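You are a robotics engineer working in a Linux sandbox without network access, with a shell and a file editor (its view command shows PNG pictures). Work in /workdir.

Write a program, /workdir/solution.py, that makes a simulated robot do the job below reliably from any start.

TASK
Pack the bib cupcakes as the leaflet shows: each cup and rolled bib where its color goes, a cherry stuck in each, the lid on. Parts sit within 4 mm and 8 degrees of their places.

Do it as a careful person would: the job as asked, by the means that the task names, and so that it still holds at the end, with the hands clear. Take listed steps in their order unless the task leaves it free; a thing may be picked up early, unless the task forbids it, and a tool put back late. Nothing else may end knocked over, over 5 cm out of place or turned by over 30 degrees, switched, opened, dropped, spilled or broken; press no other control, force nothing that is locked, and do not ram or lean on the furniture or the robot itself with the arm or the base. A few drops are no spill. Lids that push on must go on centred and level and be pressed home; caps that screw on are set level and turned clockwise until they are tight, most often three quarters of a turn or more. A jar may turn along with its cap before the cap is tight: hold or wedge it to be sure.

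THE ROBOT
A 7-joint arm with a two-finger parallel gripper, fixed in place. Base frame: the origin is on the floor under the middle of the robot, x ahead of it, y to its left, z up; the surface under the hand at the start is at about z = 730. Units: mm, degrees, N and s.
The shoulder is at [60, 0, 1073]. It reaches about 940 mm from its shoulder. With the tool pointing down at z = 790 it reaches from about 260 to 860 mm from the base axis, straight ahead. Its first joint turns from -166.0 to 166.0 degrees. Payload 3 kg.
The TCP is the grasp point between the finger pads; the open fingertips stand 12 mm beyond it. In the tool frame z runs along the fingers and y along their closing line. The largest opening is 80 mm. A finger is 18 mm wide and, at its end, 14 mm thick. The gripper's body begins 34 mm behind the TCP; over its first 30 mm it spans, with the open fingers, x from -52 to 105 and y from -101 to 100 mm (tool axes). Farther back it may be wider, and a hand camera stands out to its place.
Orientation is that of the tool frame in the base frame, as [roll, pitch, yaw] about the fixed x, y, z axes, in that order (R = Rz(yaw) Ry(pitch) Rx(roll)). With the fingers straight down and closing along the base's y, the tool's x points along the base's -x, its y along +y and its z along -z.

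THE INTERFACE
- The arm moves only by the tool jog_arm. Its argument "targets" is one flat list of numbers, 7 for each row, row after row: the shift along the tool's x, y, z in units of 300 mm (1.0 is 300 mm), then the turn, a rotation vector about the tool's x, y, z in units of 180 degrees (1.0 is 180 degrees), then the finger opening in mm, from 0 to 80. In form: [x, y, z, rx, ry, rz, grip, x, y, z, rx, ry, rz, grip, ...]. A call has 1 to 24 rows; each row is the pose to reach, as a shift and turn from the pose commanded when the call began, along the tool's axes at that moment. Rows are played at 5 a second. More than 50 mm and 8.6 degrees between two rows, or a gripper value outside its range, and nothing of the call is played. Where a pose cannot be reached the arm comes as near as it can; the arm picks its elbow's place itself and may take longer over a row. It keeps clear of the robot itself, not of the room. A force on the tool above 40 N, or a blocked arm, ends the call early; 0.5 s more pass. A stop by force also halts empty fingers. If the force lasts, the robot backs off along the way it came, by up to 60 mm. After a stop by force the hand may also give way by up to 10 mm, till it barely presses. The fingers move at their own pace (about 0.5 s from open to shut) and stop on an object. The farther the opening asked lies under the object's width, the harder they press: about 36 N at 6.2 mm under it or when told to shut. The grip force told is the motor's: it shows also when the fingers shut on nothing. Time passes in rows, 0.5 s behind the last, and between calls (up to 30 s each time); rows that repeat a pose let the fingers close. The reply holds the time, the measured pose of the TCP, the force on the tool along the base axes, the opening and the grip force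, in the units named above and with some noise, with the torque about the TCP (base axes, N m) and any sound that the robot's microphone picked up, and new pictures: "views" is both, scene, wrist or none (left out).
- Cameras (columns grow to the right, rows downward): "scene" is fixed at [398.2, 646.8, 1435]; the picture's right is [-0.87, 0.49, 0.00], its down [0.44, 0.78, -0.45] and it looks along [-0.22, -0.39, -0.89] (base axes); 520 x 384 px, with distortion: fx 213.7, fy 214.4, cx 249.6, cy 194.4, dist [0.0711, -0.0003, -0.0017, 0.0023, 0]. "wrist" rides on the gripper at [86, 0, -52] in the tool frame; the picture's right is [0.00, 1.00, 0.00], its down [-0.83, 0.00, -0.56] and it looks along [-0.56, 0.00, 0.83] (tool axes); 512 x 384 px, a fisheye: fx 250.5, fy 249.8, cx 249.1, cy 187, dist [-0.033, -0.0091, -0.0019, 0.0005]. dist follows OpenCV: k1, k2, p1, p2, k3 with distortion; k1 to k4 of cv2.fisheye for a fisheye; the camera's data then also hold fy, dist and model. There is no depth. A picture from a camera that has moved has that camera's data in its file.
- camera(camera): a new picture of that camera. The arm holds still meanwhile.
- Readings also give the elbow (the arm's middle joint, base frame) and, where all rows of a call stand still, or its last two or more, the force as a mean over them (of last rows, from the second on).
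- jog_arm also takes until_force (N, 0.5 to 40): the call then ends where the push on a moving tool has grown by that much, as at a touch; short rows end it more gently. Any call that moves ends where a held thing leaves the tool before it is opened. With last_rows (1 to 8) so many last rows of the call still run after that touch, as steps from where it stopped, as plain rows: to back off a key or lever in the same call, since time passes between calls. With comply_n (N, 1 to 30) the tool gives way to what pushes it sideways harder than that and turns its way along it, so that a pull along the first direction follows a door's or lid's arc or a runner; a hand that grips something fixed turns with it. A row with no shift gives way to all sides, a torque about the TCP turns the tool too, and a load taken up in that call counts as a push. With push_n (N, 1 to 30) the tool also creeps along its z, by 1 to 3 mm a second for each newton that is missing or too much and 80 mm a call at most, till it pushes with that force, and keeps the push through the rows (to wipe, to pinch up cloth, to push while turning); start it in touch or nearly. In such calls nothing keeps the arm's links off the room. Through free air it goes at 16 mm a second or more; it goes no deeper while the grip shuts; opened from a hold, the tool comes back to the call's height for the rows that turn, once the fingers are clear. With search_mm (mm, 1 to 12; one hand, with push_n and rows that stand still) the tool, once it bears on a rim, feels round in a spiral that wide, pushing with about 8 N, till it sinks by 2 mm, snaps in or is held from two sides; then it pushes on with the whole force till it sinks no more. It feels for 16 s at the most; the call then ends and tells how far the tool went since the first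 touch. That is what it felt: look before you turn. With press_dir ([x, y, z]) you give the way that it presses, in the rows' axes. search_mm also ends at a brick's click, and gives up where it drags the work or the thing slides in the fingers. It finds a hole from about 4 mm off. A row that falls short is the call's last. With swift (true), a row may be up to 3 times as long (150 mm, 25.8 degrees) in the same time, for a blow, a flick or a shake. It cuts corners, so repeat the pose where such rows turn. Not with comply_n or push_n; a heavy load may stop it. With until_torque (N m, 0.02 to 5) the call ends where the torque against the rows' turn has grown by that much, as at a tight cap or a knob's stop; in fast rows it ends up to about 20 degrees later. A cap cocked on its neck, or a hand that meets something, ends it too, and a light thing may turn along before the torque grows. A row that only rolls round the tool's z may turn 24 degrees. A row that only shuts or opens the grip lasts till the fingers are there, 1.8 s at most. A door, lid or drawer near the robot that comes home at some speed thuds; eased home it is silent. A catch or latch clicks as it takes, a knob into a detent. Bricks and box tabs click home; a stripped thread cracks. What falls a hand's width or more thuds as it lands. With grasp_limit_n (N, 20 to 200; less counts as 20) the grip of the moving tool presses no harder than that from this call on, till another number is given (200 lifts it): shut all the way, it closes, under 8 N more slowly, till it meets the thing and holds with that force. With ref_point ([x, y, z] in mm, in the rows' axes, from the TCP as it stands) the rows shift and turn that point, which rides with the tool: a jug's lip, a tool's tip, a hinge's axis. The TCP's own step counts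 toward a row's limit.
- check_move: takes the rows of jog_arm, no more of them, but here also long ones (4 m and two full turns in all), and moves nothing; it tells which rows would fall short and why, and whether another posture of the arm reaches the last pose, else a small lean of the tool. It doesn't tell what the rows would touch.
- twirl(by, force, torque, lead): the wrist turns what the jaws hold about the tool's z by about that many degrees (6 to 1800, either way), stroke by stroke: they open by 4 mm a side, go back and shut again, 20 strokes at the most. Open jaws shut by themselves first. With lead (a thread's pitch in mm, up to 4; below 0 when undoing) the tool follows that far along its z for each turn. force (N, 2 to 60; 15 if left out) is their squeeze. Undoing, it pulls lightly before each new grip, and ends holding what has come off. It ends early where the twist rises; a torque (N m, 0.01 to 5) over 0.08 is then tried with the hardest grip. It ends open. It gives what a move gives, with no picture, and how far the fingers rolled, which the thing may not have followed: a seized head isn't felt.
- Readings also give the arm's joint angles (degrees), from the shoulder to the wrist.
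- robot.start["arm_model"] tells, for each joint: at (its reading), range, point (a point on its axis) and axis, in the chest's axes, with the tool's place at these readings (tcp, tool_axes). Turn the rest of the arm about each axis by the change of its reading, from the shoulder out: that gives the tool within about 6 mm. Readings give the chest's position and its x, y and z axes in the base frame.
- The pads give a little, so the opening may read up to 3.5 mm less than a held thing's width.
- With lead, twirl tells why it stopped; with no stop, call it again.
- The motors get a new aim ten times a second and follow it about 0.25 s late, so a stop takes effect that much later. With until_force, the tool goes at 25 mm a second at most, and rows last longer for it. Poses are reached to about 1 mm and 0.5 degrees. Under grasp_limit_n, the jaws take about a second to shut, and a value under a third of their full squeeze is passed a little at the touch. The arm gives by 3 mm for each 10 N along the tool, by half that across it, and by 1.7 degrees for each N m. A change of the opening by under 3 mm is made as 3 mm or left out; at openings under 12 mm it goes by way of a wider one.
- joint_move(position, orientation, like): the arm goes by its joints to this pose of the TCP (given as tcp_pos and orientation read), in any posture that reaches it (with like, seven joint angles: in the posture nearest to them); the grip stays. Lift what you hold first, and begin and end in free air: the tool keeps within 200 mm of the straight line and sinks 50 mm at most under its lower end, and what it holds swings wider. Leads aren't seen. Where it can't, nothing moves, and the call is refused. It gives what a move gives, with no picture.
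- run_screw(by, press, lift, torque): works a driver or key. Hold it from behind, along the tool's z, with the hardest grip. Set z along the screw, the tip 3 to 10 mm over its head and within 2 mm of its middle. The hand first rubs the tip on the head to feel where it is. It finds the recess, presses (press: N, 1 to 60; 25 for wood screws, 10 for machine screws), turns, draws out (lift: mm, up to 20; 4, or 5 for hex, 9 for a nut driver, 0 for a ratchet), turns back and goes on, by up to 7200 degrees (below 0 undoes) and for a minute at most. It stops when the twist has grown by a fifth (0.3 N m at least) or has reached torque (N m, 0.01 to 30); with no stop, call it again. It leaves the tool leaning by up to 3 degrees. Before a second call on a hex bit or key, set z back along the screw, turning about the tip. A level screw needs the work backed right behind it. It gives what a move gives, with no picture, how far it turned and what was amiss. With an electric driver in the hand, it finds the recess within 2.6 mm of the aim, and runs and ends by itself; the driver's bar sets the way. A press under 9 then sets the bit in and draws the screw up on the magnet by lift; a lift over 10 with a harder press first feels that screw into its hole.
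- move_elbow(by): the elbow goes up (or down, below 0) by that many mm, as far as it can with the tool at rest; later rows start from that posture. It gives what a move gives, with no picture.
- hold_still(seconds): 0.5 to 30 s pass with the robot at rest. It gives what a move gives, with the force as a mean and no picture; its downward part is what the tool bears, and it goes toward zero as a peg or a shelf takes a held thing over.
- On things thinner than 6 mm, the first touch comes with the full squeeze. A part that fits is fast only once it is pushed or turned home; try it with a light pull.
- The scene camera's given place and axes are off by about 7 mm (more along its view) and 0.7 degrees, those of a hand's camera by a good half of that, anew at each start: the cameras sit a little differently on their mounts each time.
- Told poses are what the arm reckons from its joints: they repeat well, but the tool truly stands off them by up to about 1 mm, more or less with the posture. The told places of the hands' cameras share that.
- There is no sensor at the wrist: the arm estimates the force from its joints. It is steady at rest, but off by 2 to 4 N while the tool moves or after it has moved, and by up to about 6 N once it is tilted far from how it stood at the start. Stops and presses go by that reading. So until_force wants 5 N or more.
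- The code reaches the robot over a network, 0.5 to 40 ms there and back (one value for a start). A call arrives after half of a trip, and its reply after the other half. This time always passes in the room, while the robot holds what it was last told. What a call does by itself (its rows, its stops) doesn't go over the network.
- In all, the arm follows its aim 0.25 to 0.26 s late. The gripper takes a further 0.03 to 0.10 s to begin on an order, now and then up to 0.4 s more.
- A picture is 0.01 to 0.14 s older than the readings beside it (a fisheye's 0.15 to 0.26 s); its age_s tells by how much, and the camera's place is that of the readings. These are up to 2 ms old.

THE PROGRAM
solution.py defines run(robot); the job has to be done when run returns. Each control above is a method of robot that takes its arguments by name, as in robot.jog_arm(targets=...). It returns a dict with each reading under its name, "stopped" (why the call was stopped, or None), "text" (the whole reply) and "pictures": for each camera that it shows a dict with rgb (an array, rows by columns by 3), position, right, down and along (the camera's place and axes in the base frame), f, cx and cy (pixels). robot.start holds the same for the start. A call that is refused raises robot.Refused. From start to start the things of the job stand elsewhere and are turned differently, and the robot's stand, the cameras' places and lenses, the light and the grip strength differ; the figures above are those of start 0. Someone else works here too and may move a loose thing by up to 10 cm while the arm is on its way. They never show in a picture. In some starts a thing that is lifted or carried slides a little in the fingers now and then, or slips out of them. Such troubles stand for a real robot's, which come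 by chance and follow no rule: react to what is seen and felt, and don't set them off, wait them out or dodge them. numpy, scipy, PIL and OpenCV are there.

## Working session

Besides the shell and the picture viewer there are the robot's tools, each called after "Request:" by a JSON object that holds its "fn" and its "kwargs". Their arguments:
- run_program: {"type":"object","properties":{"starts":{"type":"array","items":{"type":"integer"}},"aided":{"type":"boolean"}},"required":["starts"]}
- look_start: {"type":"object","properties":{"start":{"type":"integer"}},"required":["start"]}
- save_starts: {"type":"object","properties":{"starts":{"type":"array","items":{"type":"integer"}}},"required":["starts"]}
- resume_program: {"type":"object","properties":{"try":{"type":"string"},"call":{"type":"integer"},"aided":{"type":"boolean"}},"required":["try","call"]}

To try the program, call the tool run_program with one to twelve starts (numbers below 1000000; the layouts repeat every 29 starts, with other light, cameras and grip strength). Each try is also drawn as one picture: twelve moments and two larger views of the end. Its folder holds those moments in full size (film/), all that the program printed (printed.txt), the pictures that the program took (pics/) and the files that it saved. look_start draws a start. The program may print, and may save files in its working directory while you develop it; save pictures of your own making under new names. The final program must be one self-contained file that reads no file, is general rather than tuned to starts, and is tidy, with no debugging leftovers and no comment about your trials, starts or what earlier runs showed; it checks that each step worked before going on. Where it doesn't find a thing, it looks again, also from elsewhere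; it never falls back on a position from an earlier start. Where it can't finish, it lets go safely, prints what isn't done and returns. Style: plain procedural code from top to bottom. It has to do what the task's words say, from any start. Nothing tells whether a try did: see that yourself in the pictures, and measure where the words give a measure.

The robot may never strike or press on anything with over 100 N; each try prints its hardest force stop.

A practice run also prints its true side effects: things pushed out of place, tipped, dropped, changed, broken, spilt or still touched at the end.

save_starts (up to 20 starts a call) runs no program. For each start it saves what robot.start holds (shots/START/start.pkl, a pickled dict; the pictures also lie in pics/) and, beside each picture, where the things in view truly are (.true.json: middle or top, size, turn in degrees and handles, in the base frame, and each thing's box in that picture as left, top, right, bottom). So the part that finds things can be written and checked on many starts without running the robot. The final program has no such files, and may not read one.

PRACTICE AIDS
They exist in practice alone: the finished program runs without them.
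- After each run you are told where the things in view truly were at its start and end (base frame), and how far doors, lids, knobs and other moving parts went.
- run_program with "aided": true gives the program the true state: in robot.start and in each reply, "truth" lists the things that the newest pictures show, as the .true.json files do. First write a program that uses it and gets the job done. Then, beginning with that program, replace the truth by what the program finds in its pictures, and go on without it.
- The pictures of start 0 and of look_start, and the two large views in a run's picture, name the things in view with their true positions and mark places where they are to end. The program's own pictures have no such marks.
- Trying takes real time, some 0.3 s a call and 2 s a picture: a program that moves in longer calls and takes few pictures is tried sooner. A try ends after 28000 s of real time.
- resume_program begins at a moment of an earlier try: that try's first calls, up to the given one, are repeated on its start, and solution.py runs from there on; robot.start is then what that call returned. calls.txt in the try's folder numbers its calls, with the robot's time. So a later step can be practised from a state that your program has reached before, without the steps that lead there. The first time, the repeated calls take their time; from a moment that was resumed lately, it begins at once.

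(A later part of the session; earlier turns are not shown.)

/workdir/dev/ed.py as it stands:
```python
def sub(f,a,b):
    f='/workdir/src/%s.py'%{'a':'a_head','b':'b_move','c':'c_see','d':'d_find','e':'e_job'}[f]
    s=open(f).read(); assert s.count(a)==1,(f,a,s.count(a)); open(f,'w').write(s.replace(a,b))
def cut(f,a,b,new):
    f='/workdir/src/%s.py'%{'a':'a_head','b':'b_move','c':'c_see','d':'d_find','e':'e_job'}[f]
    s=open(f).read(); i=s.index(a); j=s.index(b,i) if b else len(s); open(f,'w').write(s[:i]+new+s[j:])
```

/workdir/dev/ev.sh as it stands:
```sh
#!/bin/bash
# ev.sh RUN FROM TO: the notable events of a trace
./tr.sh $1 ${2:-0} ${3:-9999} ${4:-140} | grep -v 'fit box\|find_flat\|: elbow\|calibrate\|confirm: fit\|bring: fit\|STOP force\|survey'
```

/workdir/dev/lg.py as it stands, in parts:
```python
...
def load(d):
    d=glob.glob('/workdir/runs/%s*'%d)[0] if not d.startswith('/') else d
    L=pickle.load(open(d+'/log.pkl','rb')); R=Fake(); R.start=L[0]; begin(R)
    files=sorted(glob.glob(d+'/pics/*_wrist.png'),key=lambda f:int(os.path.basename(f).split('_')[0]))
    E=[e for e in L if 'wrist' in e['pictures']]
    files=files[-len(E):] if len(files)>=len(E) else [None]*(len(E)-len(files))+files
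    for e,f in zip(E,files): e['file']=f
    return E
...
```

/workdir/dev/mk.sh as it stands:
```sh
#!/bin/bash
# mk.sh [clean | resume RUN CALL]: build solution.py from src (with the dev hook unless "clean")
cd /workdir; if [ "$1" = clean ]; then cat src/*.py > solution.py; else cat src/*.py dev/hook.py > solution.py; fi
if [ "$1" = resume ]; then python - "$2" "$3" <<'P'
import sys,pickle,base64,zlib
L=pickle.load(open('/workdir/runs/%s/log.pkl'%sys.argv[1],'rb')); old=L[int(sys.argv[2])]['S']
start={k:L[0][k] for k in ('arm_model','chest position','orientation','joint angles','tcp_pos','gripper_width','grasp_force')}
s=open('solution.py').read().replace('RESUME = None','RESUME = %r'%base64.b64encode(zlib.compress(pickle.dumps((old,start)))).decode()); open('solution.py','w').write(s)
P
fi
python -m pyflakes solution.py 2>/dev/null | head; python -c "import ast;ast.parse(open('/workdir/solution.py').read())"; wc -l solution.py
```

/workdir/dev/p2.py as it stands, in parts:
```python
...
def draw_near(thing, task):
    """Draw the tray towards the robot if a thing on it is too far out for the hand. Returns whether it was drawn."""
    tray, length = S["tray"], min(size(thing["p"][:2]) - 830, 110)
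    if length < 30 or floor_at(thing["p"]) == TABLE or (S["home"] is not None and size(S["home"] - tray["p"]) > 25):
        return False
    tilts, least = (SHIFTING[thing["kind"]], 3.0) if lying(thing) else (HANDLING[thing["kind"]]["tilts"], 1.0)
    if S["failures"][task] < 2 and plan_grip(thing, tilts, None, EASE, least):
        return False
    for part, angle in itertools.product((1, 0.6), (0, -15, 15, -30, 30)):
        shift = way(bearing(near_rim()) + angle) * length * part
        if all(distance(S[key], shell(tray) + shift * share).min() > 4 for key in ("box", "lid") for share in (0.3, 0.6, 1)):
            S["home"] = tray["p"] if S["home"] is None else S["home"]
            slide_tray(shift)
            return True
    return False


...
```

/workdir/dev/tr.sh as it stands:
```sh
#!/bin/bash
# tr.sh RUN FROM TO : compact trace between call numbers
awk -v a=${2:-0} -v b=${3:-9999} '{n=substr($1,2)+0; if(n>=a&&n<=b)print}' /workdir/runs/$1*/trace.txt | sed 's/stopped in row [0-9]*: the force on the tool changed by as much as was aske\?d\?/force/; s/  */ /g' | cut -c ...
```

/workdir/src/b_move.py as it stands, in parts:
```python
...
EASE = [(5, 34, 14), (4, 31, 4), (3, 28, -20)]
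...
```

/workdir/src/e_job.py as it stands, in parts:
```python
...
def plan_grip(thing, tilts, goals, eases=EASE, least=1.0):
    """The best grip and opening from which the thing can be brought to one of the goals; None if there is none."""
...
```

View /workdir/runs/035_start230/film.png

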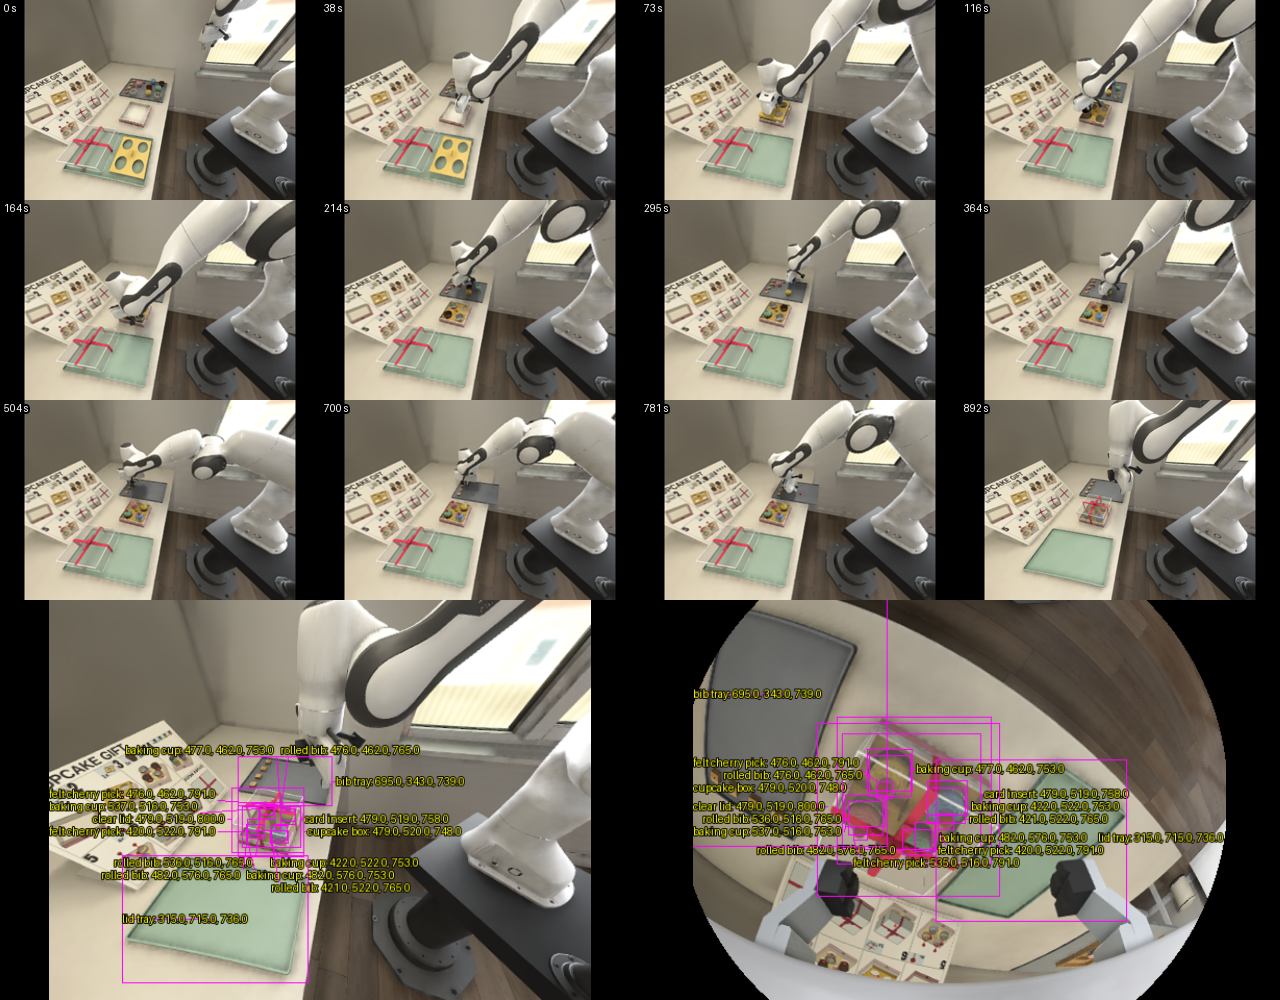

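Request:
{"fn": "run_program", "kwargs": {"starts": [232,233,234,235,236,237,238,239,240,241,242,243]}}

```text
start 232: the program ran to its end; ended at 697 s after 324 calls; force stops 0; side effects: none; picture: runs/036_start232/film.png
truly, at the start (base frame, mm): cupcake box middle [387.0, 505.0, 748.0], turned 91.0 degrees; card insert middle [129.0, 689.0, 759.0], turned -44.0 degrees; clear lid middle [262.0, 828.0, 783.0], turned -44.0 degrees; baking cup middle [472.0, 306.0, 754.0], turned -45.0 degrees; rolled bib middle [663.0, 380.0, 763.0], turned -45.0 degrees; baking cup middle [596.0, 185.0, 754.0], turned 56.0 degrees; rolled bib middle [564.0, 380.0, 763.0], turned 27.0 degrees; baking cup middle [597.0, 314.0, 754.0], turned -45.0 degrees; rolled bib middle [530.0, 247.0, 763.0], turned 95.0 degrees; baking cup middle [605.0, 439.0, 754.0], turned -45.0 degrees; rolled bib middle [681.0, 251.0, 763.0], turned -177.0 degrees
truly, at the end (base frame, mm): cupcake box middle [386.0, 505.0, 748.0], turned 92.0 degrees; card insert middle [386.0, 504.0, 758.0], turned -88.0 degrees; clear lid middle [385.0, 504.0, 800.0], turned -88.0 degrees; baking cup middle [425.0, 546.0, 753.0], turned -19.0 degrees; rolled bib middle [346.0, 461.0, 765.0], turned -46.0 degrees; felt cherry pick middle [425.0, 546.0, 791.0], turned -42.0 degrees; baking cup middle [427.0, 466.0, 753.0], turned 175.0 degrees; rolled bib middle [343.0, 544.0, 765.0], turned 29.0 degrees; felt cherry pick middle [342.0, 544.0, 791.0], turned -112.0 degrees; baking cup middle [345.0, 544.0, 753.0], turned -37.0 degrees; rolled bib middle [427.0, 465.0, 765.0], turned 97.0 degrees; felt cherry pick middle [428.0, 464.0, 791.0], turned -34.0 degrees; baking cup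 middle [347.0, 462.0, 753.0], turned -56.0 degrees; rolled bib middle [425.0, 547.0, 765.0], turned -177.0 degrees; felt cherry pick middle [345.0, 462.0, 791.0], turned -97.0 degrees; bib tray middle [626.0, 343.0, 739.0], turned -45.0 degrees
The box is packed.

start 233: the program ran to its end; ended at 939 s after 410 calls; force stops 0; side effects: none; picture: runs/036_start233/film.png
truly, at the start (base frame, mm): cupcake box middle [446.0, 438.0, 748.0], turned 128.0 degrees; card insert middle [110.0, 611.0, 757.0], turned 58.0 degrees; clear lid middle [334.0, 689.0, 783.0], turned -47.0 degrees; baking cup middle [496.0, 207.0, 754.0], turned -47.0 degrees; rolled bib middle [689.0, 276.0, 763.0], turned -47.0 degrees; felt cherry pick middle [690.0, 395.0, 757.0], turned -47.0 degrees; baking cup middle [610.0, 87.0, 754.0], turned -47.0 degrees; rolled bib middle [557.0, 282.0, 763.0], turned 9.0 degrees; felt cherry pick middle [772.0, 271.0, 741.0], turned -176.0 degrees; baking cup middle [619.0, 228.0, 754.0], turned 7.0 degrees; rolled bib middle [550.0, 132.0, 763.0], turned 57.0 degrees; felt cherry pick middle [813.0, 238.0, 744.0], turned -114.0 degrees; baking cup middle [632.0, 336.0, 754.0], turned -47.0 degrees; rolled bib middle [683.0, 168.0, 763.0], turned -102.0 degrees; felt cherry pick middle [755.0, 187.0, 744.0], turned -121.0 degrees
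truly, at the end (base frame, mm): cupcake box middle [447.0, 437.0, 748.0], turned 128.0 degrees; card insert middle [447.0, 437.0, 758.0], turned -52.0 degrees; clear lid middle [447.0, 438.0, 800.0], turned -52.0 degrees; baking cup middle [453.0, 494.0, 753.0], turned 38.0 degrees; rolled bib middle [440.0, 380.0, 765.0], turned -54.0 degrees; felt cherry pick middle [503.0, 429.0, 791.0], turned -54.0 degrees; baking cup middle [504.0, 429.0, 753.0], turned -86.0 degrees; rolled bib middle [389.0, 443.0, 765.0], turned 17.0 degrees; felt cherry pick middle [390.0, 443.0, 791.0], turned -171.0 degrees; baking cup middle [389.0, 443.0, 753.0], turned -28.0 degrees; rolled bib middle [503.0, 429.0, 765.0], turned 51.0 degrees; felt cherry pick middle [439.0, 379.0, 791.0], turned 117.0 degrees; baking cup middle [439.0, 380.0, 753.0], turned -51.0 degrees; rolled bib middle [453.0, 494.0, 765.0], turned -94.0 degrees; felt cherry pick middle [454.0, 494.0, 791.0], turned -96.0 degrees; lid tray middle [265.0, 625.0, 736.0], turned -47.0 degrees
Trouble: the green bib has moved.
The box is packed.

start 234: the program ran to its end; ended at 909 s after 397 calls; force stops 0; side effects: none; picture: runs/036_start234/film.png
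truly, at the start (base frame, mm): cupcake box middle [377.0, 544.0, 748.0], turned 170.0 degrees; card insert middle [123.0, 687.0, 759.0], turned -53.0 degrees; clear lid middle [277.0, 802.0, 783.0], turned -53.0 degrees; baking cup middle [467.0, 318.0, 754.0], turned 91.0 degrees; rolled bib middle [658.0, 366.0, 763.0], turned 65.0 degrees; felt cherry pick middle [620.0, 496.0, 741.0], turned 134.0 degrees; baking cup middle [606.0, 177.0, 754.0], turned -24.0 degrees; rolled bib middle [538.0, 373.0, 763.0], turned 25.0 degrees; felt cherry pick middle [686.0, 434.0, 741.0], turned -143.0 degrees; baking cup middle [597.0, 314.0, 754.0], turned -45.0 degrees; rolled bib middle [563.0, 242.0, 763.0], turned -146.0 degrees; felt cherry pick middle [699.0, 302.0, 741.0], turned 176.0 degrees; baking cup middle [605.0, 439.0, 754.0], turned -45.0 degrees; rolled bib middle [655.0, 255.0, 763.0], turned 165.0 degrees
truly, at the end (base frame, mm): cupcake box middle [377.0, 544.0, 748.0], turned 170.0 degrees; card insert middle [377.0, 544.0, 758.0], turned -10.0 degrees; clear lid middle [377.0, 543.0, 800.0], turned -10.0 degrees; baking cup middle [344.0, 592.0, 753.0], turned -161.0 degrees; rolled bib middle [410.0, 497.0, 765.0], turned 72.0 degrees; felt cherry pick middle [329.0, 513.0, 791.0], turned -160.0 degrees; baking cup middle [424.0, 578.0, 753.0], turned -34.0 degrees; rolled bib middle [329.0, 512.0, 765.0], turned 32.0 degrees; felt cherry pick middle [410.0, 498.0, 791.0], turned -122.0 degrees; baking cup middle [330.0, 512.0, 753.0], turned -10.0 degrees; rolled bib middle [424.0, 577.0, 765.0], turned -111.0 degrees; felt cherry pick middle [424.0, 578.0, 791.0], turned -115.0 degrees; baking cup middle [410.0, 498.0, 753.0], turned -29.0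 degrees; rolled bib middle [344.0, 592.0, 765.0], turned 166.0 degrees; felt cherry pick middle [345.0, 592.0, 791.0], turned -115.0 degrees; lid tray middle [202.0, 746.0, 736.0], turned -53.0 degrees
The box is packed.

start 235: the program ran to its end; ended at 703 s after 335 calls; force stops 0; side effects: none; picture: runs/036_start235/film.png
truly, at the start (base frame, mm): cupcake box middle [332.0, 527.0, 748.0], turned 40.0 degrees; card insert middle [88.0, 643.0, 759.0], turned -50.0 degrees; clear lid middle [237.0, 766.0, 783.0], turned -50.0 degrees; baking cup middle [401.0, 306.0, 754.0], turned -45.0 degrees; rolled bib middle [596.0, 361.0, 763.0], turned 45.0 degrees; felt cherry pick middle [590.0, 500.0, 757.0], turned -45.0 degrees; baking cup middle [571.0, 233.0, 754.0], turned -120.0 degrees; rolled bib middle [467.0, 373.0, 763.0], turned 25.0 degrees; felt cherry pick middle [631.0, 458.0, 757.0], turned -45.0 degrees; baking cup middle [526.0, 314.0, 754.0], turned -45.0 degrees; rolled bib middle [460.0, 247.0, 763.0], turned 95.0 degrees; felt cherry pick middle [672.0, 418.0, 757.0], turned -45.0 degrees; baking cup middle [522.0, 445.0, 754.0], turned -14.0 degrees; rolled bib middle [638.0, 279.0, 763.0], turned -62.0 degrees; felt cherry pick middle [662.0, 341.0, 741.0], turned 123.0 degrees; lid tray middle [164.0, 706.0, 736.0], turned -50.0 degrees
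truly, at the end (base frame, mm): cupcake box middle [332.0, 527.0, 748.0], turned 40.0 degrees; card insert middle [332.0, 527.0, 758.0], turned -140.0 degrees; clear lid middle [332.0, 526.0, 800.0], turned -50.0 degrees; baking cup middle [275.0, 534.0, 753.0], turned -92.0 degrees; rolled bib middle [274.0, 535.0, 765.0], turned 50.0 degrees; felt cherry pick middle [274.0, 534.0, 791.0], turned -49.0 degrees; baking cup middle [327.0, 470.0, 753.0], turned -129.0 degrees; rolled bib middle [337.0, 583.0, 765.0], turned 18.0 degrees; felt cherry pick middle [327.0, 469.0, 791.0], turned -49.0 degrees; baking cup middle [337.0, 584.0, 753.0], turned -34.0 degrees; rolled bib middle [327.0, 470.0, 765.0], turned 59.0 degrees; felt cherry pick middle [387.0, 520.0, 791.0], turned -50.0 degrees; baking cup middle [388.0, 521.0, 753.0], turned -21.0 degrees; rolled bib middle [387.0, 521.0, 765.0], turned -68.0 degrees; felt cherry pick middle [336.0, 583.0, 791.0], turned -156.0 degrees; lid tray middle [164.0, 706.0, 736.0], turned -50.0 degrees
The box is packed.

start 236: the program ran to its end; ended at 966 s after 417 calls; force stops 0; side effects: none; picture: runs/036_start236/film.png
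truly, at the start (base frame, mm): cupcake box middle [344.0, 576.0, 748.0], turned -106.0 degrees; card insert middle [95.0, 718.0, 759.0], turned -52.0 degrees; clear lid middle [248.0, 837.0, 783.0], turned -52.0 degrees; baking cup middle [444.0, 323.0, 754.0], turned -45.0 degrees; rolled bib middle [623.0, 385.0, 763.0], turned -105.0 degrees; felt cherry pick middle [663.0, 443.0, 741.0], turned 43.0 degrees; baking cup middle [580.0, 212.0, 754.0], turned -144.0 degrees; rolled bib middle [530.0, 393.0, 763.0], turned -48.0 degrees; felt cherry pick middle [664.0, 337.0, 741.0], turned 114.0 degrees; baking cup middle [569.0, 331.0, 754.0], turned -45.0 degrees; rolled bib middle [503.0, 264.0, 763.0], turned 95.0 degrees; felt cherry pick middle [745.0, 361.0, 741.0], turned 39.0 degrees; baking cup middle [577.0, 456.0, 754.0], turned -45.0 degrees; rolled bib middle [628.0, 272.0, 763.0], turned 165.0 degrees; felt cherry pick middle [725.0, 325.0, 741.0], turned 124.0 degrees
truly, at the end (base frame, mm): cupcake box middle [344.0, 576.0, 748.0], turned -105.0 degrees; card insert middle [344.0, 576.0, 758.0], turned -105.0 degrees; clear lid middle [344.0, 577.0, 800.0], turned -105.0 degrees; baking cup middle [294.0, 547.0, 753.0], turned -61.0 degrees; rolled bib middle [394.0, 604.0, 765.0], turned -106.0 degrees; felt cherry pick middle [294.0, 548.0, 791.0], turned -150.0 degrees; baking cup middle [315.0, 627.0, 753.0], turned -117.0 degrees; rolled bib middle [372.0, 526.0, 765.0], turned -49.0 degrees; felt cherry pick middle [313.0, 627.0, 791.0], turned -90.0 degrees; baking cup middle [372.0, 526.0, 753.0], turned 75.0 degrees; rolled bib middle [314.0, 627.0, 765.0], turned 95.0 degrees; felt cherry pick middle [394.0, 605.0, 791.0], turned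 -149.0 degrees; baking cup middle [393.0, 604.0, 753.0], turned -30.0 degrees; rolled bib middle [294.0, 548.0, 765.0], turned 165.0 degrees; felt cherry pick middle [372.0, 527.0, 791.0], turned 89.0 degrees; lid tray middle [173.0, 779.0, 736.0], turned -52.0 degrees
The box is packed.

start 237: the program ran to its end; ended at 1018 s after 451 calls; force stops 0; side effects: none; picture: runs/036_start237/film.png
truly, at the start (base frame, mm): cupcake box middle [368.0, 553.0, 748.0], turned 107.0 degrees; card insert middle [172.0, 700.0, 759.0], turned -44.0 degrees; clear lid middle [306.0, 839.0, 783.0], turned -44.0 degrees; baking cup middle [507.0, 342.0, 754.0], turned -45.0 degrees; rolled bib middle [699.0, 416.0, 763.0], turned -45.0 degrees; felt cherry pick middle [768.0, 372.0, 741.0], turned 165.0 degrees; baking cup middle [615.0, 201.0, 754.0], turned -19.0 degrees; rolled bib middle [573.0, 408.0, 763.0], turned 25.0 degrees; felt cherry pick middle [682.0, 511.0, 741.0], turned 53.0 degrees; baking cup middle [632.0, 349.0, 754.0], turned -45.0 degrees; rolled bib middle [566.0, 283.0, 763.0], turned 95.0 degrees; felt cherry pick middle [743.0, 437.0, 741.0], turned -174.0 degrees; baking cup middle [643.0, 462.0, 754.0], turned 135.0 degrees; rolled bib middle [691.0, 291.0, 763.0], turned 165.0 degrees; felt cherry pick middle [713.0, 475.0, 741.0], turned 6.0 degrees
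truly, at the end (base frame, mm): cupcake box middle [367.0, 553.0, 748.0], turned 107.0 degrees; card insert middle [367.0, 552.0, 758.0], turned -73.0 degrees; clear lid middle [366.0, 552.0, 800.0], turned -73.0 degrees; baking cup middle [394.0, 603.0, 753.0], turned 1.0 degrees; rolled bib middle [340.0, 501.0, 765.0], turned -41.0 degrees; felt cherry pick middle [418.0, 525.0, 791.0], turned -163.0 degrees; baking cup middle [418.0, 526.0, 753.0], turned -93.0 degrees; rolled bib middle [317.0, 580.0, 765.0], turned 26.0 degrees; felt cherry pick middle [318.0, 580.0, 791.0], turned -93.0 degrees; baking cup middle [316.0, 580.0, 753.0], turned -43.0 degrees; rolled bib middle [418.0, 525.0, 765.0], turned 95.0 degrees; felt cherry pick middle [339.0, 502.0, 791.0], turned -167.0 degrees; baking cup middle [340.0, 501.0, 753.0], turned 138.0 degrees; rolled bib middle [393.0, 603.0, 765.0], turned 165.0 degrees; felt cherry pick middle [394.0, 603.0, 791.0], turned 91.0 degrees; lid tray middle [241.0, 772.0, 736.0], turned -44.0 degrees
Trouble: the cherry was too far out.
The box is packed.

start 238: the program ran to its end; ended at 706 s after 330 calls; force stops 0; side effects: none; picture: runs/036_start238/film.png
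truly, at the start (base frame, mm): cupcake box middle [281.0, 506.0, 748.0], turned 133.0 degrees; card insert middle [30.0, 619.0, 759.0], turned -45.0 degrees; clear lid middle [166.0, 756.0, 783.0], turned -45.0 degrees; baking cup middle [519.0, 424.0, 754.0], turned 38.0 degrees; rolled bib middle [557.0, 345.0, 763.0], turned -45.0 degrees; felt cherry pick middle [582.0, 268.0, 741.0], turned 171.0 degrees; baking cup middle [470.0, 177.0, 754.0], turned -124.0 degrees; rolled bib middle [389.0, 314.0, 763.0], turned -156.0 degrees; felt cherry pick middle [596.0, 423.0, 757.0], turned -45.0 degrees; baking cup middle [502.0, 291.0, 754.0], turned -114.0 degrees; rolled bib middle [351.0, 254.0, 763.0], turned 49.0 degrees; felt cherry pick middle [637.0, 382.0, 757.0], turned -45.0 degrees; baking cup middle [624.0, 309.0, 754.0], turned -146.0 degrees; rolled bib middle [549.0, 220.0, 763.0], turned 165.0 degrees; felt cherry pick middle [678.0, 341.0, 757.0], turned -45.0 degrees; bib tray middle [520.0, 308.0, 739.0], turned -45.0 degrees
truly, at the end (base frame, mm): cupcake box middle [281.0, 506.0, 748.0], turned 133.0 degrees; card insert middle [281.0, 506.0, 758.0], turned -47.0 degrees; clear lid middle [281.0, 506.0, 800.0], turned -47.0 degrees; baking cup middle [283.0, 564.0, 753.0], turned 40.0 degrees; rolled bib middle [279.0, 449.0, 765.0], turned -49.0 degrees; felt cherry pick middle [224.0, 508.0, 791.0], turned -125.0 degrees; baking cup middle [225.0, 508.0, 753.0], turned -110.0 degrees; rolled bib middle [225.0, 507.0, 765.0], turned -157.0 degrees; felt cherry pick middle [283.0, 564.0, 791.0], turned -45.0 degrees; baking cup middle [338.0, 505.0, 753.0], turned -13.0 degrees; rolled bib middle [339.0, 506.0, 765.0], turned 3.0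 degrees; felt cherry pick middle [279.0, 448.0, 791.0], turned -44.0 degrees; baking cup middle [280.0, 450.0, 753.0], turned -174.0 degrees; rolled bib middle [283.0, 565.0, 765.0], turned 166.0 degrees; felt cherry pick middle [339.0, 505.0, 791.0], turned -38.0 degrees; bib cupcake leaflet middle [513.0, 732.0, 863.0], turned -45.0 degrees
The box is packed.

start 239: the program ran to its end; ended at 878 s after 383 calls; force stops 0; side effects: none; picture: runs/036_start239/film.png
truly, at the start (base frame, mm): cupcake box middle [596.0, 178.0, 748.0], turned -99.0 degrees; card insert middle [509.0, 468.0, 759.0], turned -90.0 degrees; clear lid middle [702.0, 467.0, 783.0], turned -90.0 degrees; baking cup middle [500.0, -17.0, 754.0], turned -90.0 degrees; rolled bib middle [670.0, -206.0, 763.0], turned -94.0 degrees; felt cherry pick middle [669.0, -84.0, 741.0], turned 122.0 degrees; baking cup middle [500.0, -183.0, 754.0], turned -90.0 degrees; rolled bib middle [577.0, -3.0, 763.0], turned -82.0 degrees; felt cherry pick middle [712.0, -85.0, 741.0], turned 133.0 degrees; baking cup middle [594.0, -100.0, 754.0], turned -90.0 degrees; rolled bib middle [490.0, -92.0, 763.0], turned -166.0 degrees; felt cherry pick middle [671.0, -9.0, 741.0], turned -75.0 degrees; baking cup middle [726.0, 2.0, 754.0], turned 87.0 degrees; rolled bib middle [704.0, -137.0, 763.0], turned 81.0 degrees; felt cherry pick middle [726.0, -206.0, 741.0], turned 65.0 degrees; bib tray middle [635.0, -100.0, 739.0], turned -90.0 degrees
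truly, at the end (base frame, mm): cupcake box middle [596.0, 178.0, 748.0], turned -99.0 degrees; card insert middle [596.0, 177.0, 758.0], turned -99.0 degrees; clear lid middle [597.0, 178.0, 800.0], turned -99.0 degrees; baking cup middle [643.0, 211.0, 753.0], turned -23.0 degrees; rolled bib middle [642.0, 211.0, 765.0], turned -87.0 degrees; felt cherry pick middle [642.0, 210.0, 791.0], turned -144.0 degrees; baking cup middle [630.0, 131.0, 753.0], turned 69.0 degrees; rolled bib middle [629.0, 131.0, 765.0], turned -87.0 degrees; felt cherry pick middle [550.0, 143.0, 791.0], turned 157.0 degrees; baking cup middle [562.0, 223.0, 753.0], turned -85.0 degrees; rolled bib middle [563.0, 223.0, 765.0], turned -161.0 degrees; felt cherry pick middle [563.0, 223.0, 791.0], turned 156.0 degrees; baking cup middle [551.0, 143.0, 753.0], turned 80.0 degrees; rolled bib middle [550.0, 144.0, 765.0], turned 85.0 degrees; felt cherry pick middle [629.0, 130.0, 791.0], turned 141.0 degrees; bib tray middle [635.0, -100.0, 739.0], turned -90.0 degrees
Trouble: the brown cup is not where it was.
The box is packed.

start 240: the program ran to its end; ended at 744 s after 343 calls; force stops 0; side effects: none; picture: runs/036_start240/film.png
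truly, at the start (base frame, mm): cupcake box middle [408.0, 425.0, 748.0], turned -146.0 degrees; card insert middle [136.0, 614.0, 759.0], turned -45.0 degrees; clear lid middle [274.0, 749.0, 783.0], turned -45.0 degrees; baking cup middle [472.0, 235.0, 754.0], turned -45.0 degrees; rolled bib middle [663.0, 310.0, 763.0], turned -45.0 degrees; felt cherry pick middle [661.0, 429.0, 757.0], turned -45.0 degrees; baking cup middle [589.0, 118.0, 754.0], turned -45.0 degrees; rolled bib middle [538.0, 302.0, 763.0], turned 25.0 degrees; felt cherry pick middle [702.0, 388.0, 757.0], turned -45.0 degrees; baking cup middle [597.0, 243.0, 754.0], turned -45.0 degrees; rolled bib middle [530.0, 177.0, 763.0], turned 95.0 degrees; felt cherry pick middle [743.0, 347.0, 757.0], turned -45.0 degrees; baking cup middle [605.0, 368.0, 754.0], turned -45.0 degrees; rolled bib middle [715.0, 231.0, 763.0], turned 0.0 degrees; felt cherry pick middle [671.0, 180.0, 741.0], turned -79.0 degrees
truly, at the end (base frame, mm): cupcake box middle [408.0, 425.0, 748.0], turned -146.0 degrees; card insert middle [409.0, 425.0, 758.0], turned 34.0 degrees; clear lid middle [409.0, 425.0, 800.0], turned -56.0 degrees; baking cup middle [465.0, 414.0, 753.0], turned -40.0 degrees; rolled bib middle [464.0, 414.0, 765.0], turned -39.0 degrees; felt cherry pick middle [465.0, 413.0, 791.0], turned -42.0 degrees; baking cup middle [421.0, 482.0, 753.0], turned -44.0 degrees; rolled bib middle [398.0, 370.0, 765.0], turned 30.0 degrees; felt cherry pick middle [352.0, 436.0, 791.0], turned -41.0 degrees; baking cup middle [398.0, 369.0, 753.0], turned 18.0 degrees; rolled bib middle [420.0, 481.0, 765.0], turned 100.0 degrees; felt cherry pick middle [420.0, 480.0, 791.0], turned -41.0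 degrees; baking cup middle [353.0, 436.0, 753.0], turned -100.0 degrees; rolled bib middle [352.0, 437.0, 765.0], turned 2.0 degrees; felt cherry pick middle [399.0, 370.0, 791.0], turned 171.0 degrees; bib tray middle [626.0, 272.0, 739.0], turned -45.0 degrees
The box is packed.

start 241: the program ran to its end; ended at 693 s after 327 calls; force stops 0; side effects: none; picture: runs/036_start241/film.png
truly, at the start (base frame, mm): cupcake box middle [402.0, 569.0, 748.0], turned 67.0 degrees; card insert middle [130.0, 644.0, 757.0], turned 128.0 degrees; clear lid middle [286.0, 803.0, 783.0], turned -44.0 degrees; baking cup middle [675.0, 271.0, 754.0], turned -4.0 degrees; rolled bib middle [663.0, 380.0, 763.0], turned -45.0 degrees; felt cherry pick middle [661.0, 500.0, 757.0], turned -45.0 degrees; baking cup middle [589.0, 189.0, 754.0], turned -45.0 degrees; rolled bib middle [538.0, 373.0, 763.0], turned 25.0 degrees; felt cherry pick middle [457.0, 331.0, 741.0], turned 133.0 degrees; baking cup middle [597.0, 314.0, 754.0], turned -45.0 degrees; rolled bib middle [530.0, 247.0, 763.0], turned 95.0 degrees; felt cherry pick middle [743.0, 418.0, 757.0], turned -45.0 degrees; baking cup middle [605.0, 439.0, 754.0], turned -45.0 degrees; rolled bib middle [745.0, 320.0, 763.0], turned 118.0 degrees; felt cherry pick middle [784.0, 376.0, 757.0], turned -45.0 degrees; lid tray middle [221.0, 735.0, 736.0], turned -44.0 degrees
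truly, at the end (base frame, mm): cupcake box middle [403.0, 569.0, 748.0], turned 67.0 degrees; card insert middle [403.0, 570.0, 758.0], turned 67.0 degrees; clear lid middle [402.0, 570.0, 800.0], turned -23.0 degrees; baking cup middle [456.0, 592.0, 753.0], turned -25.0 degrees; rolled bib middle [350.0, 548.0, 765.0], turned -38.0 degrees; felt cherry pick middle [424.0, 515.0, 791.0], turned -39.0 degrees; baking cup middle [424.0, 516.0, 753.0], turned 51.0 degrees; rolled bib middle [381.0, 623.0, 765.0], turned 31.0 degrees; felt cherry pick middle [381.0, 624.0, 791.0], turned -120.0 degrees; baking cup middle [381.0, 624.0, 753.0], turned -25.0 degrees; rolled bib middle [425.0, 516.0, 765.0], turned 102.0 degrees; felt cherry pick middle [456.0, 591.0, 791.0], turned -38.0 degrees; baking cup middle [350.0, 547.0, 753.0], turned -73.0 degrees; rolled bib middle [455.0, 592.0, 765.0], turned 126.0 degrees; felt cherry pick middle [350.0, 547.0, 791.0], turned -39.0 degrees; lid tray middle [221.0, 735.0, 736.0], turned -44.0 degrees
The box is packed.

start 242: the program ran to its end; ended at 924 s after 404 calls; force stops 0; side effects: none; picture: runs/036_start242/film.png
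truly, at the start (base frame, mm): cupcake box middle [307.0, 570.0, 748.0], turned 149.0 degrees; card insert middle [66.0, 679.0, 759.0], turned -41.0 degrees; clear lid middle [193.0, 824.0, 783.0], turned -41.0 degrees; baking cup middle [401.0, 306.0, 754.0], turned -45.0 degrees; rolled bib middle [593.0, 380.0, 763.0], turned -45.0 degrees; felt cherry pick middle [647.0, 399.0, 741.0], turned 70.0 degrees; baking cup middle [518.0, 189.0, 754.0], turned -45.0 degrees; rolled bib middle [467.0, 373.0, 763.0], turned 25.0 degrees; felt cherry pick middle [612.0, 316.0, 741.0], turned 117.0 degrees; baking cup middle [526.0, 314.0, 754.0], turned -45.0 degrees; rolled bib middle [460.0, 247.0, 763.0], turned 95.0 degrees; felt cherry pick middle [652.0, 333.0, 741.0], turned -130.0 degrees; baking cup middle [534.0, 439.0, 754.0], turned -45.0 degrees; rolled bib middle [585.0, 255.0, 763.0], turned 165.0 degrees; felt cherry pick middle [674.0, 306.0, 741.0], turned 108.0 degrees; bib tray middle [555.0, 343.0, 739.0], turned -45.0 degrees
truly, at the end (base frame, mm): cupcake box middle [307.0, 570.0, 748.0], turned 149.0 degrees; card insert middle [307.0, 570.0, 758.0], turned -31.0 degrees; clear lid middle [307.0, 570.0, 800.0], turned -31.0 degrees; baking cup middle [321.0, 515.0, 753.0], turned -45.0 degrees; rolled bib middle [320.0, 514.0, 765.0], turned -46.0 degrees; felt cherry pick middle [319.0, 513.0, 791.0], turned -170.0 degrees; baking cup middle [252.0, 557.0, 753.0], turned -46.0 degrees; rolled bib middle [251.0, 557.0, 765.0], turned 24.0 degrees; felt cherry pick middle [363.0, 584.0, 791.0], turned -150.0 degrees; baking cup middle [364.0, 584.0, 753.0], turned -57.0 degrees; rolled bib middle [364.0, 583.0, 765.0], turned 93.0 degrees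; felt cherry pick middle [292.0, 626.0, 791.0], turned -89.0 degrees; baking cup middle [292.0, 626.0, 753.0], turned 44.0 degrees; rolled bib middle [293.0, 626.0, 765.0], turned 170.0 degrees; felt cherry pick middle [250.0, 557.0, 791.0], turned -135.0 degrees; lid tray middle [132.0, 754.0, 736.0], turned -41.0 degrees
Trouble: the white cup is not where it was.
Trouble: the arm stopped: stopped in row 4: the held thing left the tool; the commanded pose is now the measured one.
The box is packed.

start 243: the program ran to its end; ended at 829 s after 374 calls; force stops 0; side effects: none; picture: runs/036_start243/film.png
truly, at the start (base frame, mm): cupcake box middle [625.0, 107.0, 748.0], turned -71.0 degrees; card insert middle [518.0, 360.0, 759.0], turned -94.0 degrees; clear lid middle [711.0, 348.0, 783.0], turned -94.0 degrees; baking cup middle [500.0, -117.0, 754.0], turned -90.0 degrees; rolled bib middle [669.0, -185.0, 763.0], turned -83.0 degrees; felt cherry pick middle [770.0, -114.0, 757.0], turned -90.0 degrees; baking cup middle [500.0, -283.0, 754.0], turned -90.0 degrees; rolled bib middle [594.0, -117.0, 763.0], turned -20.0 degrees; felt cherry pick middle [770.0, -172.0, 757.0], turned -90.0 degrees; baking cup middle [594.0, -200.0, 754.0], turned -90.0 degrees; rolled bib middle [500.0, -200.0, 763.0], turned 50.0 degrees; baking cup middle [688.0, -117.0, 754.0], turned -90.0 degrees; rolled bib middle [690.0, -289.0, 763.0], turned 23.0 degrees; felt cherry pick middle [580.0, -293.0, 741.0], turned -60.0 degrees; bib tray middle [635.0, -200.0, 739.0], turned -90.0 degrees
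truly, at the end (base frame, mm): cupcake box middle [625.0, 107.0, 748.0], turned -71.0 degrees; card insert middle [626.0, 107.0, 758.0], turned -71.0 degrees; clear lid middle [624.0, 107.0, 800.0], turned -71.0 degrees; baking cup middle [651.0, 160.0, 753.0], turned 0.0 degrees; rolled bib middle [650.0, 159.0, 765.0], turned -79.0 degrees; felt cherry pick middle [574.0, 132.0, 791.0], turned -85.0 degrees; baking cup middle [678.0, 82.0, 753.0], turned -117.0 degrees; rolled bib middle [678.0, 82.0, 765.0], turned -16.0 degrees; felt cherry pick middle [600.0, 56.0, 791.0], turned -87.0 degrees; baking cup middle [574.0, 132.0, 753.0], turned -84.0 degrees; rolled bib middle [575.0, 132.0, 765.0], turned 51.0 degrees; felt cherry pick middle [650.0, 158.0, 791.0], turned -166.0 degrees; baking cup middle [601.0, 55.0, 753.0], turned -84.0 degrees; rolled bib middle [600.0, 56.0, 765.0], turned 26.0 degrees; felt cherry pick middle [677.0, 83.0, 791.0], turned 105.0 degrees; lid tray middle [617.0, 354.0, 736.0], turned -94.0 degrees
Trouble: the arm stopped: stopped in row 4: the held thing left the tool; the commanded pose is now the measured one.
Trouble: the arm stopped: stopped in row 4: the held thing left the tool; the commanded pose is now the measured one.
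The box is packed.
```

```bash
cd /workdir/runs; for d in 036_*; do echo "== $d"; grep -h 'TROUBLE\|JAM\|slid\|swept\|SOUND\|lifts True' $d/trace.txt | cut -c1-150; done; cd ../dev; ./ev.sh 036_start237 170 260 150 | head -30
```

```text
== 036_start232
== 036_start233
c51 p18 take/check_near: TROUBLE the green bib has moved
c269 p72 : swept to [821.3 239.3 743.8]
c284 p76 : swept to [776.9 218.4 742.4]
== 036_start234
c281 p74 : swept to [688.3 407.8 743.8]
c322 p87 : swept to [629.5 458.1 743.8]
== 036_start235
== 036_start236
c277 p72 : swept to [711.8 374.1 743.8]
c342 p90 : swept to [716.4 362.9 743.8]
== 036_start237
c250 p63 : slid [-25.8 -26.    0. ] [635.3 351.3 730. ]
c265 p67 : swept to [676.3 390.9 743.8]
c444 p115 : slid [27.  27.1 -0. ] [661.2 377.  730. ]
== 036_start238
== 036_start239
c93 p26 take/check_near: TROUBLE the brown cup is not where it was
c309 p82 : swept to [ 719.1 -180.7  743.8]
== 036_start240
== 036_start241
c274 p75 : swept to [486.  319.7 743.8]
== 036_start242
c84 p25 take/check_near: TROUBLE the white cup is not where it was
c267 p71 : swept to [613.  406.4 743.8]
c310 p84 : swept to [667.2 329.5 743.8]
c326 p89 lay_out/take: TROUBLE the arm stopped: stopped in row 4: the held thing left the tool; the commanded pose is now the measured one
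c344 p93 : swept to [670.5 340.1 743.8]
c387 p106 bring: JAM pose [306.1 567.6 868.4  58.4  14.    0. ] dz 15.0 j [ 62.  25.   4. 122. -11.  19.  17.]
== 036_start243
c299 p80 take: TROUBLE the arm stopped: stopped in row 4: the held thing left the tool; the commanded pose is now the measured one
c317 p85 take: TROUBLE the arm stopped: stopped in row 4: the held thing left the tool; the commanded pose is now the measured one
c172 p44 : tray [('yellow bib', 0.89)]
c174 p45 take/check_near: fit yellow bib 0.86 at [574.8 408.7 734.2] lean 0
c179 p45 : took yellow bib pose [575. 409. 864. 29. -0. -0.] w 45.8 j [ 46. 34. -9. 102. 7. 45. 5.]
c181 p46 bring: load [-0.2 -0.3 43.6] [-0.0, 0.01, -1.0] w 45.8 at [316.7 579.7 781.2] lean 0 0.88 0.88 1
c183 p46 bring: seated pose [316.3 579.6 786.5 32.1 0.3 0.5] dz 5.9 j [ 69. 39. -3. 108. 4. 33. 32.]
c192 p49 : tray [('cherry*', 0.37), ('cherry*', 0.45), ('cherry*', 0.3), ('cherry*', 0.43)]
c197 p51 : stick at [771.8 384. 743.8] lean 78
c197 p51 : plan None 2.3s
c199 p52 take/check_near: fit cherry 0.94 at [771.6 384.7 743.8] lean 78
c199 p52 take/check_near: fit tray 0.94 at [660.3 377.6 730. ] lean 0
c204 p52 lay_out: took cherry pose [772. 385. 835. 74. 12. -0.] w 16.4 j [ 25. 63. 3. 57. 7. 53. -52.]
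c213 p54 : examine cherry [561.4 334.9 743.6] at [561.4 334.9 743.6] lean 80 {'score': 0.94, 'share': 0.94, 'mark': 0.97}
c218 p56 : stick at [561.5 334.5 743.8] lean 78
c220 p57 take/check_near: fit cherry 1.00 at [561.5 335.1 743.8] lean 78
c220 p57 take/check_near: fit tray 0.00 at [660.3 377.6 730. ] lean 0
c225 p57 : took cherry pose [562. 334. 838. 51. -39. 0.] w 16.7 j [ 44. 52. -10. 74. -2. 92. -15.]
c226 p58 : load [-4.9 0.1 6.2] [-0.63, 0.01, -0.78] w 16.7 at [561.7 334.4 829.6] lean 78 0.98 0.98 1
c229 p59 bring: load [-4.9 0.2 5.6] [-0.63, 0.01, -0.78] w 16.7 at [417.4 525. 842.4] lean 0 0.98 0.98 1
c231 p59 bring: seated pose [421. 518.5 808.4 106.7 38.9 0.5] dz 3.4 j [ 28. 38. 26. 115. 63. 20. -118.]
c238 p61 confirm: examine cherry [418.9 525.5 803.9] at [418.9 525.5 803.9] lean 0 {'score': 0.94, 'share': 1.0, 'mark': 0.3}
c243 p63 : tray [('cherry*', 0.39), ('cherry*', 0.29), ('cherry*', 0.44)]
c243 p63 : plan None 0.7s
c250 p63 : slid [-25.8 -26. 0. ] [635.3 351.3 730. ]
c255 p65 : tray [('cherry*', 0.34), ('cherry*', 0.4), ('cherry*', 0.38)]
c260 p67 : stick at [688.2 436.3 743.8] lean 78
c260 p67 : plan None 0.1s
c260 p67 : plan None 0.5s
```

```bash
cd /workdir/dev; ./ev.sh 036_start243 285 345 170; echo; ./ev.sh 036_start242 318 400 170
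```

```text
c287 p77 : examine cherry [ 594.2 -182.9 742.5] at [ 594.2 -182.9 742.5] lean 80 {'score': 0.95, 'share': 0.98, 'mark': 0.91}
c292 p79 : stick at [ 594.2 -184. 743.8] lean 78
c294 p80 take/check_near: fit cherry 1.00 at [ 594.4 -182.9 743.8] lean 78
c294 p80 take/check_near: fit tray 0.00 at [ 634.5 -200.8 730. ] lean 0
c299 p80 take: STOP stopped in row 4: the held thing left the tool; the commanded pose is [ 594.4 -182.7 836.4] F [ 0.7 0.4 -0.2] w 0.0
c299 p80 take: TROUBLE the arm stopped: stopped in row 4: the held thing left the tool; the commanded pose is now the measured one
c305 p82 : tray [('cherry*', 0.45)]
c310 p84 : stick at [ 567.8 -147.9 743.8] lean 78
c312 p85 take/check_near: fit cherry 1.00 at [ 568.1 -147.8 743.8] lean 78
c312 p85 take/check_near: fit tray 0.00 at [ 634.6 -200.9 730. ] lean 0
c317 p85 take: STOP stopped in row 4: the held thing left the tool; the commanded pose is [ 567.6 -148.1 836.5] F [-1.5 -0.4 -1.5] w 0.0
c317 p85 take: TROUBLE the arm stopped: stopped in row 4: the held thing left the tool; the commanded pose is now the measured one
c321 p86 recover: fit yellow bib 1.00 at [678.5 81.3 737. ] lean 0
c325 p88 : tray [('cherry*', 0.46)]
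c330 p90 : stick at [ 542.5 -158. 743.8] lean 78
c332 p91 take/check_near: fit cherry 1.00 at [ 543.2 -157.7 743.8] lean 78
c332 p91 take/check_near: fit tray 0.00 at [ 634.7 -200.9 730. ] lean 0
c337 p91 : took cherry pose [ 544. -158. 836. 33. -39. -0.] w 16.6 j [ 16. 34. -28. 114. -12. 66. -36.]
c338 p92 : load [-4.8 -0.2 6.4] [-0.63, 0.04, -0.78] w 16.6 at [ 543.5 -158.1 828.2] lean 78 0.98 0.98 1
c340 p93 bring: load [-4.8 -0.1 5.7] [-0.63, 0.04, -0.78] w 16.6 at [677.9 80.7 842. ] lean 0 0.98 0.98 1
c342 p93 bring: seated pose [674.1 76.1 809.8 49.3 38.9 2.3] dz 4.7 j [ -8. 34. 15. 117. 81. 21. -122.]

c319 p88 : stick at [672.4 329.7 743.8] lean 78
c319 p88 : plan None 2.0s
c319 p88 : plan (array([672.4, 329.7, 748.9, 51.8, -0. , 0. ]), 26) 3.8s
c319 p88 lay_out/take: plan (array([672.4, 329.7, 748.9, 51.8, -0. , 0. ]), 26) 3.9s
c321 p89 take/check_near: fit cherry 0.75 at [672.4 330.3 743.8] lean 78
c321 p89 take/check_near: fit tray 0.88 at [554.5 343.4 730. ] lean 0
c321 p89 lay_out/take: plan (array([672.4, 330.3, 748.9, 53.9, -0. , 0. ]), 26) 3.8s
c326 p89 lay_out/take: STOP stopped in row 4: the held thing left the tool; the commanded pose is [673.1 331. 834.9] F [0.8 0.8 1.4] w 0.0
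c326 p89 lay_out/take: TROUBLE the arm stopped: stopped in row 4: the held thing left the tool; the commanded pose is now the measured one
c333 p91 : tray [('cherry*', 0.35)]
c339 p93 : stick at [706.2 330.7 743.8] lean 78
c339 p93 : plan None 0.1s
c339 p93 : plan None 0.4s
c344 p93 : swept to [670.5 340.1 743.8]
c348 p95 : examine cherry [677.9 348.8 743.2] at [677.9 348.8 743.2] lean 80 {'score': 0.93, 'share': 0.81, 'mark': 0.88}
c353 p97 : stick at [678.2 348.7 743.8] lean 78
c355 p98 take/check_near: fit cherry 1.00 at [677.7 348.7 743.8] lean 78
c355 p98 take/check_near: fit tray 0.87 at [554.2 343.6 730. ] lean 0
c360 p98 : took cherry pose [678. 349. 837. 162. -39. 0.] w 16.8 j [ 35. 40. -4. 100. -67. 29. -72.]
c361 p99 : load [-5.7 -0.2 6. ] [-0.61, 0.21, -0.77] w 16.8 at [677. 348.9 828.5] lean 78 0.98 0.98 1
c363 p100 bring: load [-5.7 0.1 6.9] [-0.61, 0.21, -0.76] w 16.8 at [248.8 555.6 843.5] lean 0 0.94 0.94 1
c365 p100 bring: seated pose [259.3 556.4 810.6 163.9 37.9 13.2] dz 5.1 j [ 30. 49. 36. 100. 8. 61. -108.]
c372 p102 confirm: examine cherry [249.7 558.3 803.8] at [249.7 558.3 803.8] lean 0 {'score': 0.95, 'share': 1.0, 'mark': 0.53}
c376 p104 take/check_near: fit lid 0.91 at [192.4 824.2 734.7] lean 0
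c381 p104 : took lid pose [192. 824. 920. 49. 14. -0.] w 17.5 j [ 80. 62. 4. 47. -12. 60. 38.]
c382 p105 : load [22.5 -0.3 99. ] [-0.24, -0.0, -0.97] w 17.5 at [193.5 825.6 818.6] lean 0 0.85 0.85 1
c384 p106 bring: load [22.6 0.4 98.9] [-0.25, -0.0, -0.97] w 17.5 at [307.4 570.2 834. ] lean 0 0.86 0.86 1
c387 p106 bring: JAM pose [306.1 567.6 868.4 58.4 14. 0. ] dz 15.0 j [ 62. 25. 4. 122. -11. 19. 17.]
c389 p107 bring: load [ 24.3 0.3 105.5] [-0.24, -0.0, -0.97] w 17.2 at [307. 571.3 827.3] lean 0 0.89 0.89 1
c391 p108 bring: load [ 24.1 0.3 105.3] [-0.24, -0.0, -0.97] w 17.2 at [308.3 569.6 834.2] lean 0 0.89 0.89 1
c393 p108 bring: seated pose [306.4 568.8 858.4 58.7 14.4 -0.1] dz -1.5 j [ 61. 26. 5. 122. -12. 18. 18.]
```

```bash
cd /workdir/dev; cat > q32.py <<'E'
import pickle,glob,os,numpy as np
n=0
for d in sorted(glob.glob('/workdir/runs/0[2-9]*')):
    try: L=pickle.load(open(d+'/log.pkl','rb'))
    except Exception: continue
    n+=1; tg=None; prev=None
    for i,e in enumerate(L):
        if e['call']=='jog_arm' and e['kw'].get('grasp_limit_n'): tg=e['time_s']; zg=e['tcp_pos']
        S=e.get('S') or {}
        ld=S.get('load')
        if ld is not None and prev is not None and prev['gripper_width']>0.3 and (('left the tool' in str(e.get('stopped'))) or (e['gripper_width']<0.3)):
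            print(os.path.basename(d),'c%d'%i,ld['kind'],e['tag'],'dt %.1f..%.1f'%(prev['time_s']-(tg or 0),e['time_s']-(tg or 0)),'moved',(np.array(e['tcp_pos'])-zg).round(),'w',prev['gripper_width'],e['gripper_width'])
        prev=e
print(n)
E
python q32.py
```

```text
Traceback (most recent call last):
  File "/workdir/dev/q32.py", line 11, in <module>
    if ld is not None and prev is not None and prev['gripper_width']>0.3 and (('left the tool' in str(e.get('stopped'))) or (e['gripper_width']<0.3)):
                                                                                                                             ~^^^^^^^^^^^^^^^^^
KeyError: 'gripper_width'
```

```bash
cd /workdir/dev; sed -i "s/    for i,e in enumerate(L):/    for i,e in enumerate(L):\n        if 'gripper_width' not in e: continue/" q32.py; python q32.py
```

```text
021_start64 c163 bib pack_round/bring dt 2.8..5.1 moved [-160.   61.   86.] w 45.0 22.3
026_start121 c416 cherry take dt 1.6..3.1 moved [-0. -0. 85.] w 16.5 0.0
029_start177 c191 cherry bring dt 2.8..5.7 moved [-185.    4.   85.] w 16.2 0.0
032_start176 c180 bib take dt 1.5..2.8 moved [-1.  0. 86.] w 45.8 0.0
032_start176 c198 bib lay_out dt 2.8..4.8 moved [  12. -142.   43.] w 46.7 0.0
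033_start215 c168 bib take dt 1.5..2.6 moved [-1.  0. 85.] w 45.6 27.2
033_start215 c169 bib recover dt 2.6..3.7 moved [-1.  0. 85.] w 27.2 0.0
033_start215 c343 cherry lay_out dt 5.8..9.4 moved [-195. -115.   15.] w 16.7 0.0
033_start217 c138 bib take dt 1.5..2.6 moved [-1.  0. 85.] w 46.7 29.1
033_start217 c139 bib recover dt 2.6..3.8 moved [-1.  1. 85.] w 29.1 0.0
034_start223 c191 cherry take dt 4.2..5.5 moved [-0. -0. 86.] w 16.4 4.7
034_start223 c192 cherry recover dt 5.5..6.6 moved [ 0. -0. 86.] w 4.7 0.0
034_start225 c30 insert take dt 1.5..2.7 moved [ 0. -0. 84.] w 1.9 0.0
034_start225 c195 bib take dt 1.5..2.6 moved [-0. -0. 85.] w 45.1 40.0
034_start225 c228 cherry take dt 2.0..4.2 moved [-0. -0. 26.] w 16.0 12.2
034_start231 c161 bib bring dt 2.8..4.5 moved [-75. 103.  86.] w 46.5 0.0
036_start242 c326 cherry lay_out/take dt 1.6..2.9 moved [ 1.  1. 86.] w 16.2 0.0
036_start243 c299 cherry take dt 1.6..2.7 moved [ 0.  0. 84.] w 16.7 0.0
036_start243 c317 cherry take dt 1.5..2.8 moved [-1. -0. 84.] w 16.7 0.0
62
```

```bash
cd /workdir/dev; cat > p3.py <<'E'
from ed import *
sub('e','''    if S["failures"][task] < 2 and plan_grip(thing, tilts, None, EASE, least):''','''    if S["failures"][task] < 2 and (length < 55 or plan_grip(thing, tilts, None, EASE, least)):''')
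E
python p3.py; ./mk.sh
```

```text
1919 solution.py
```

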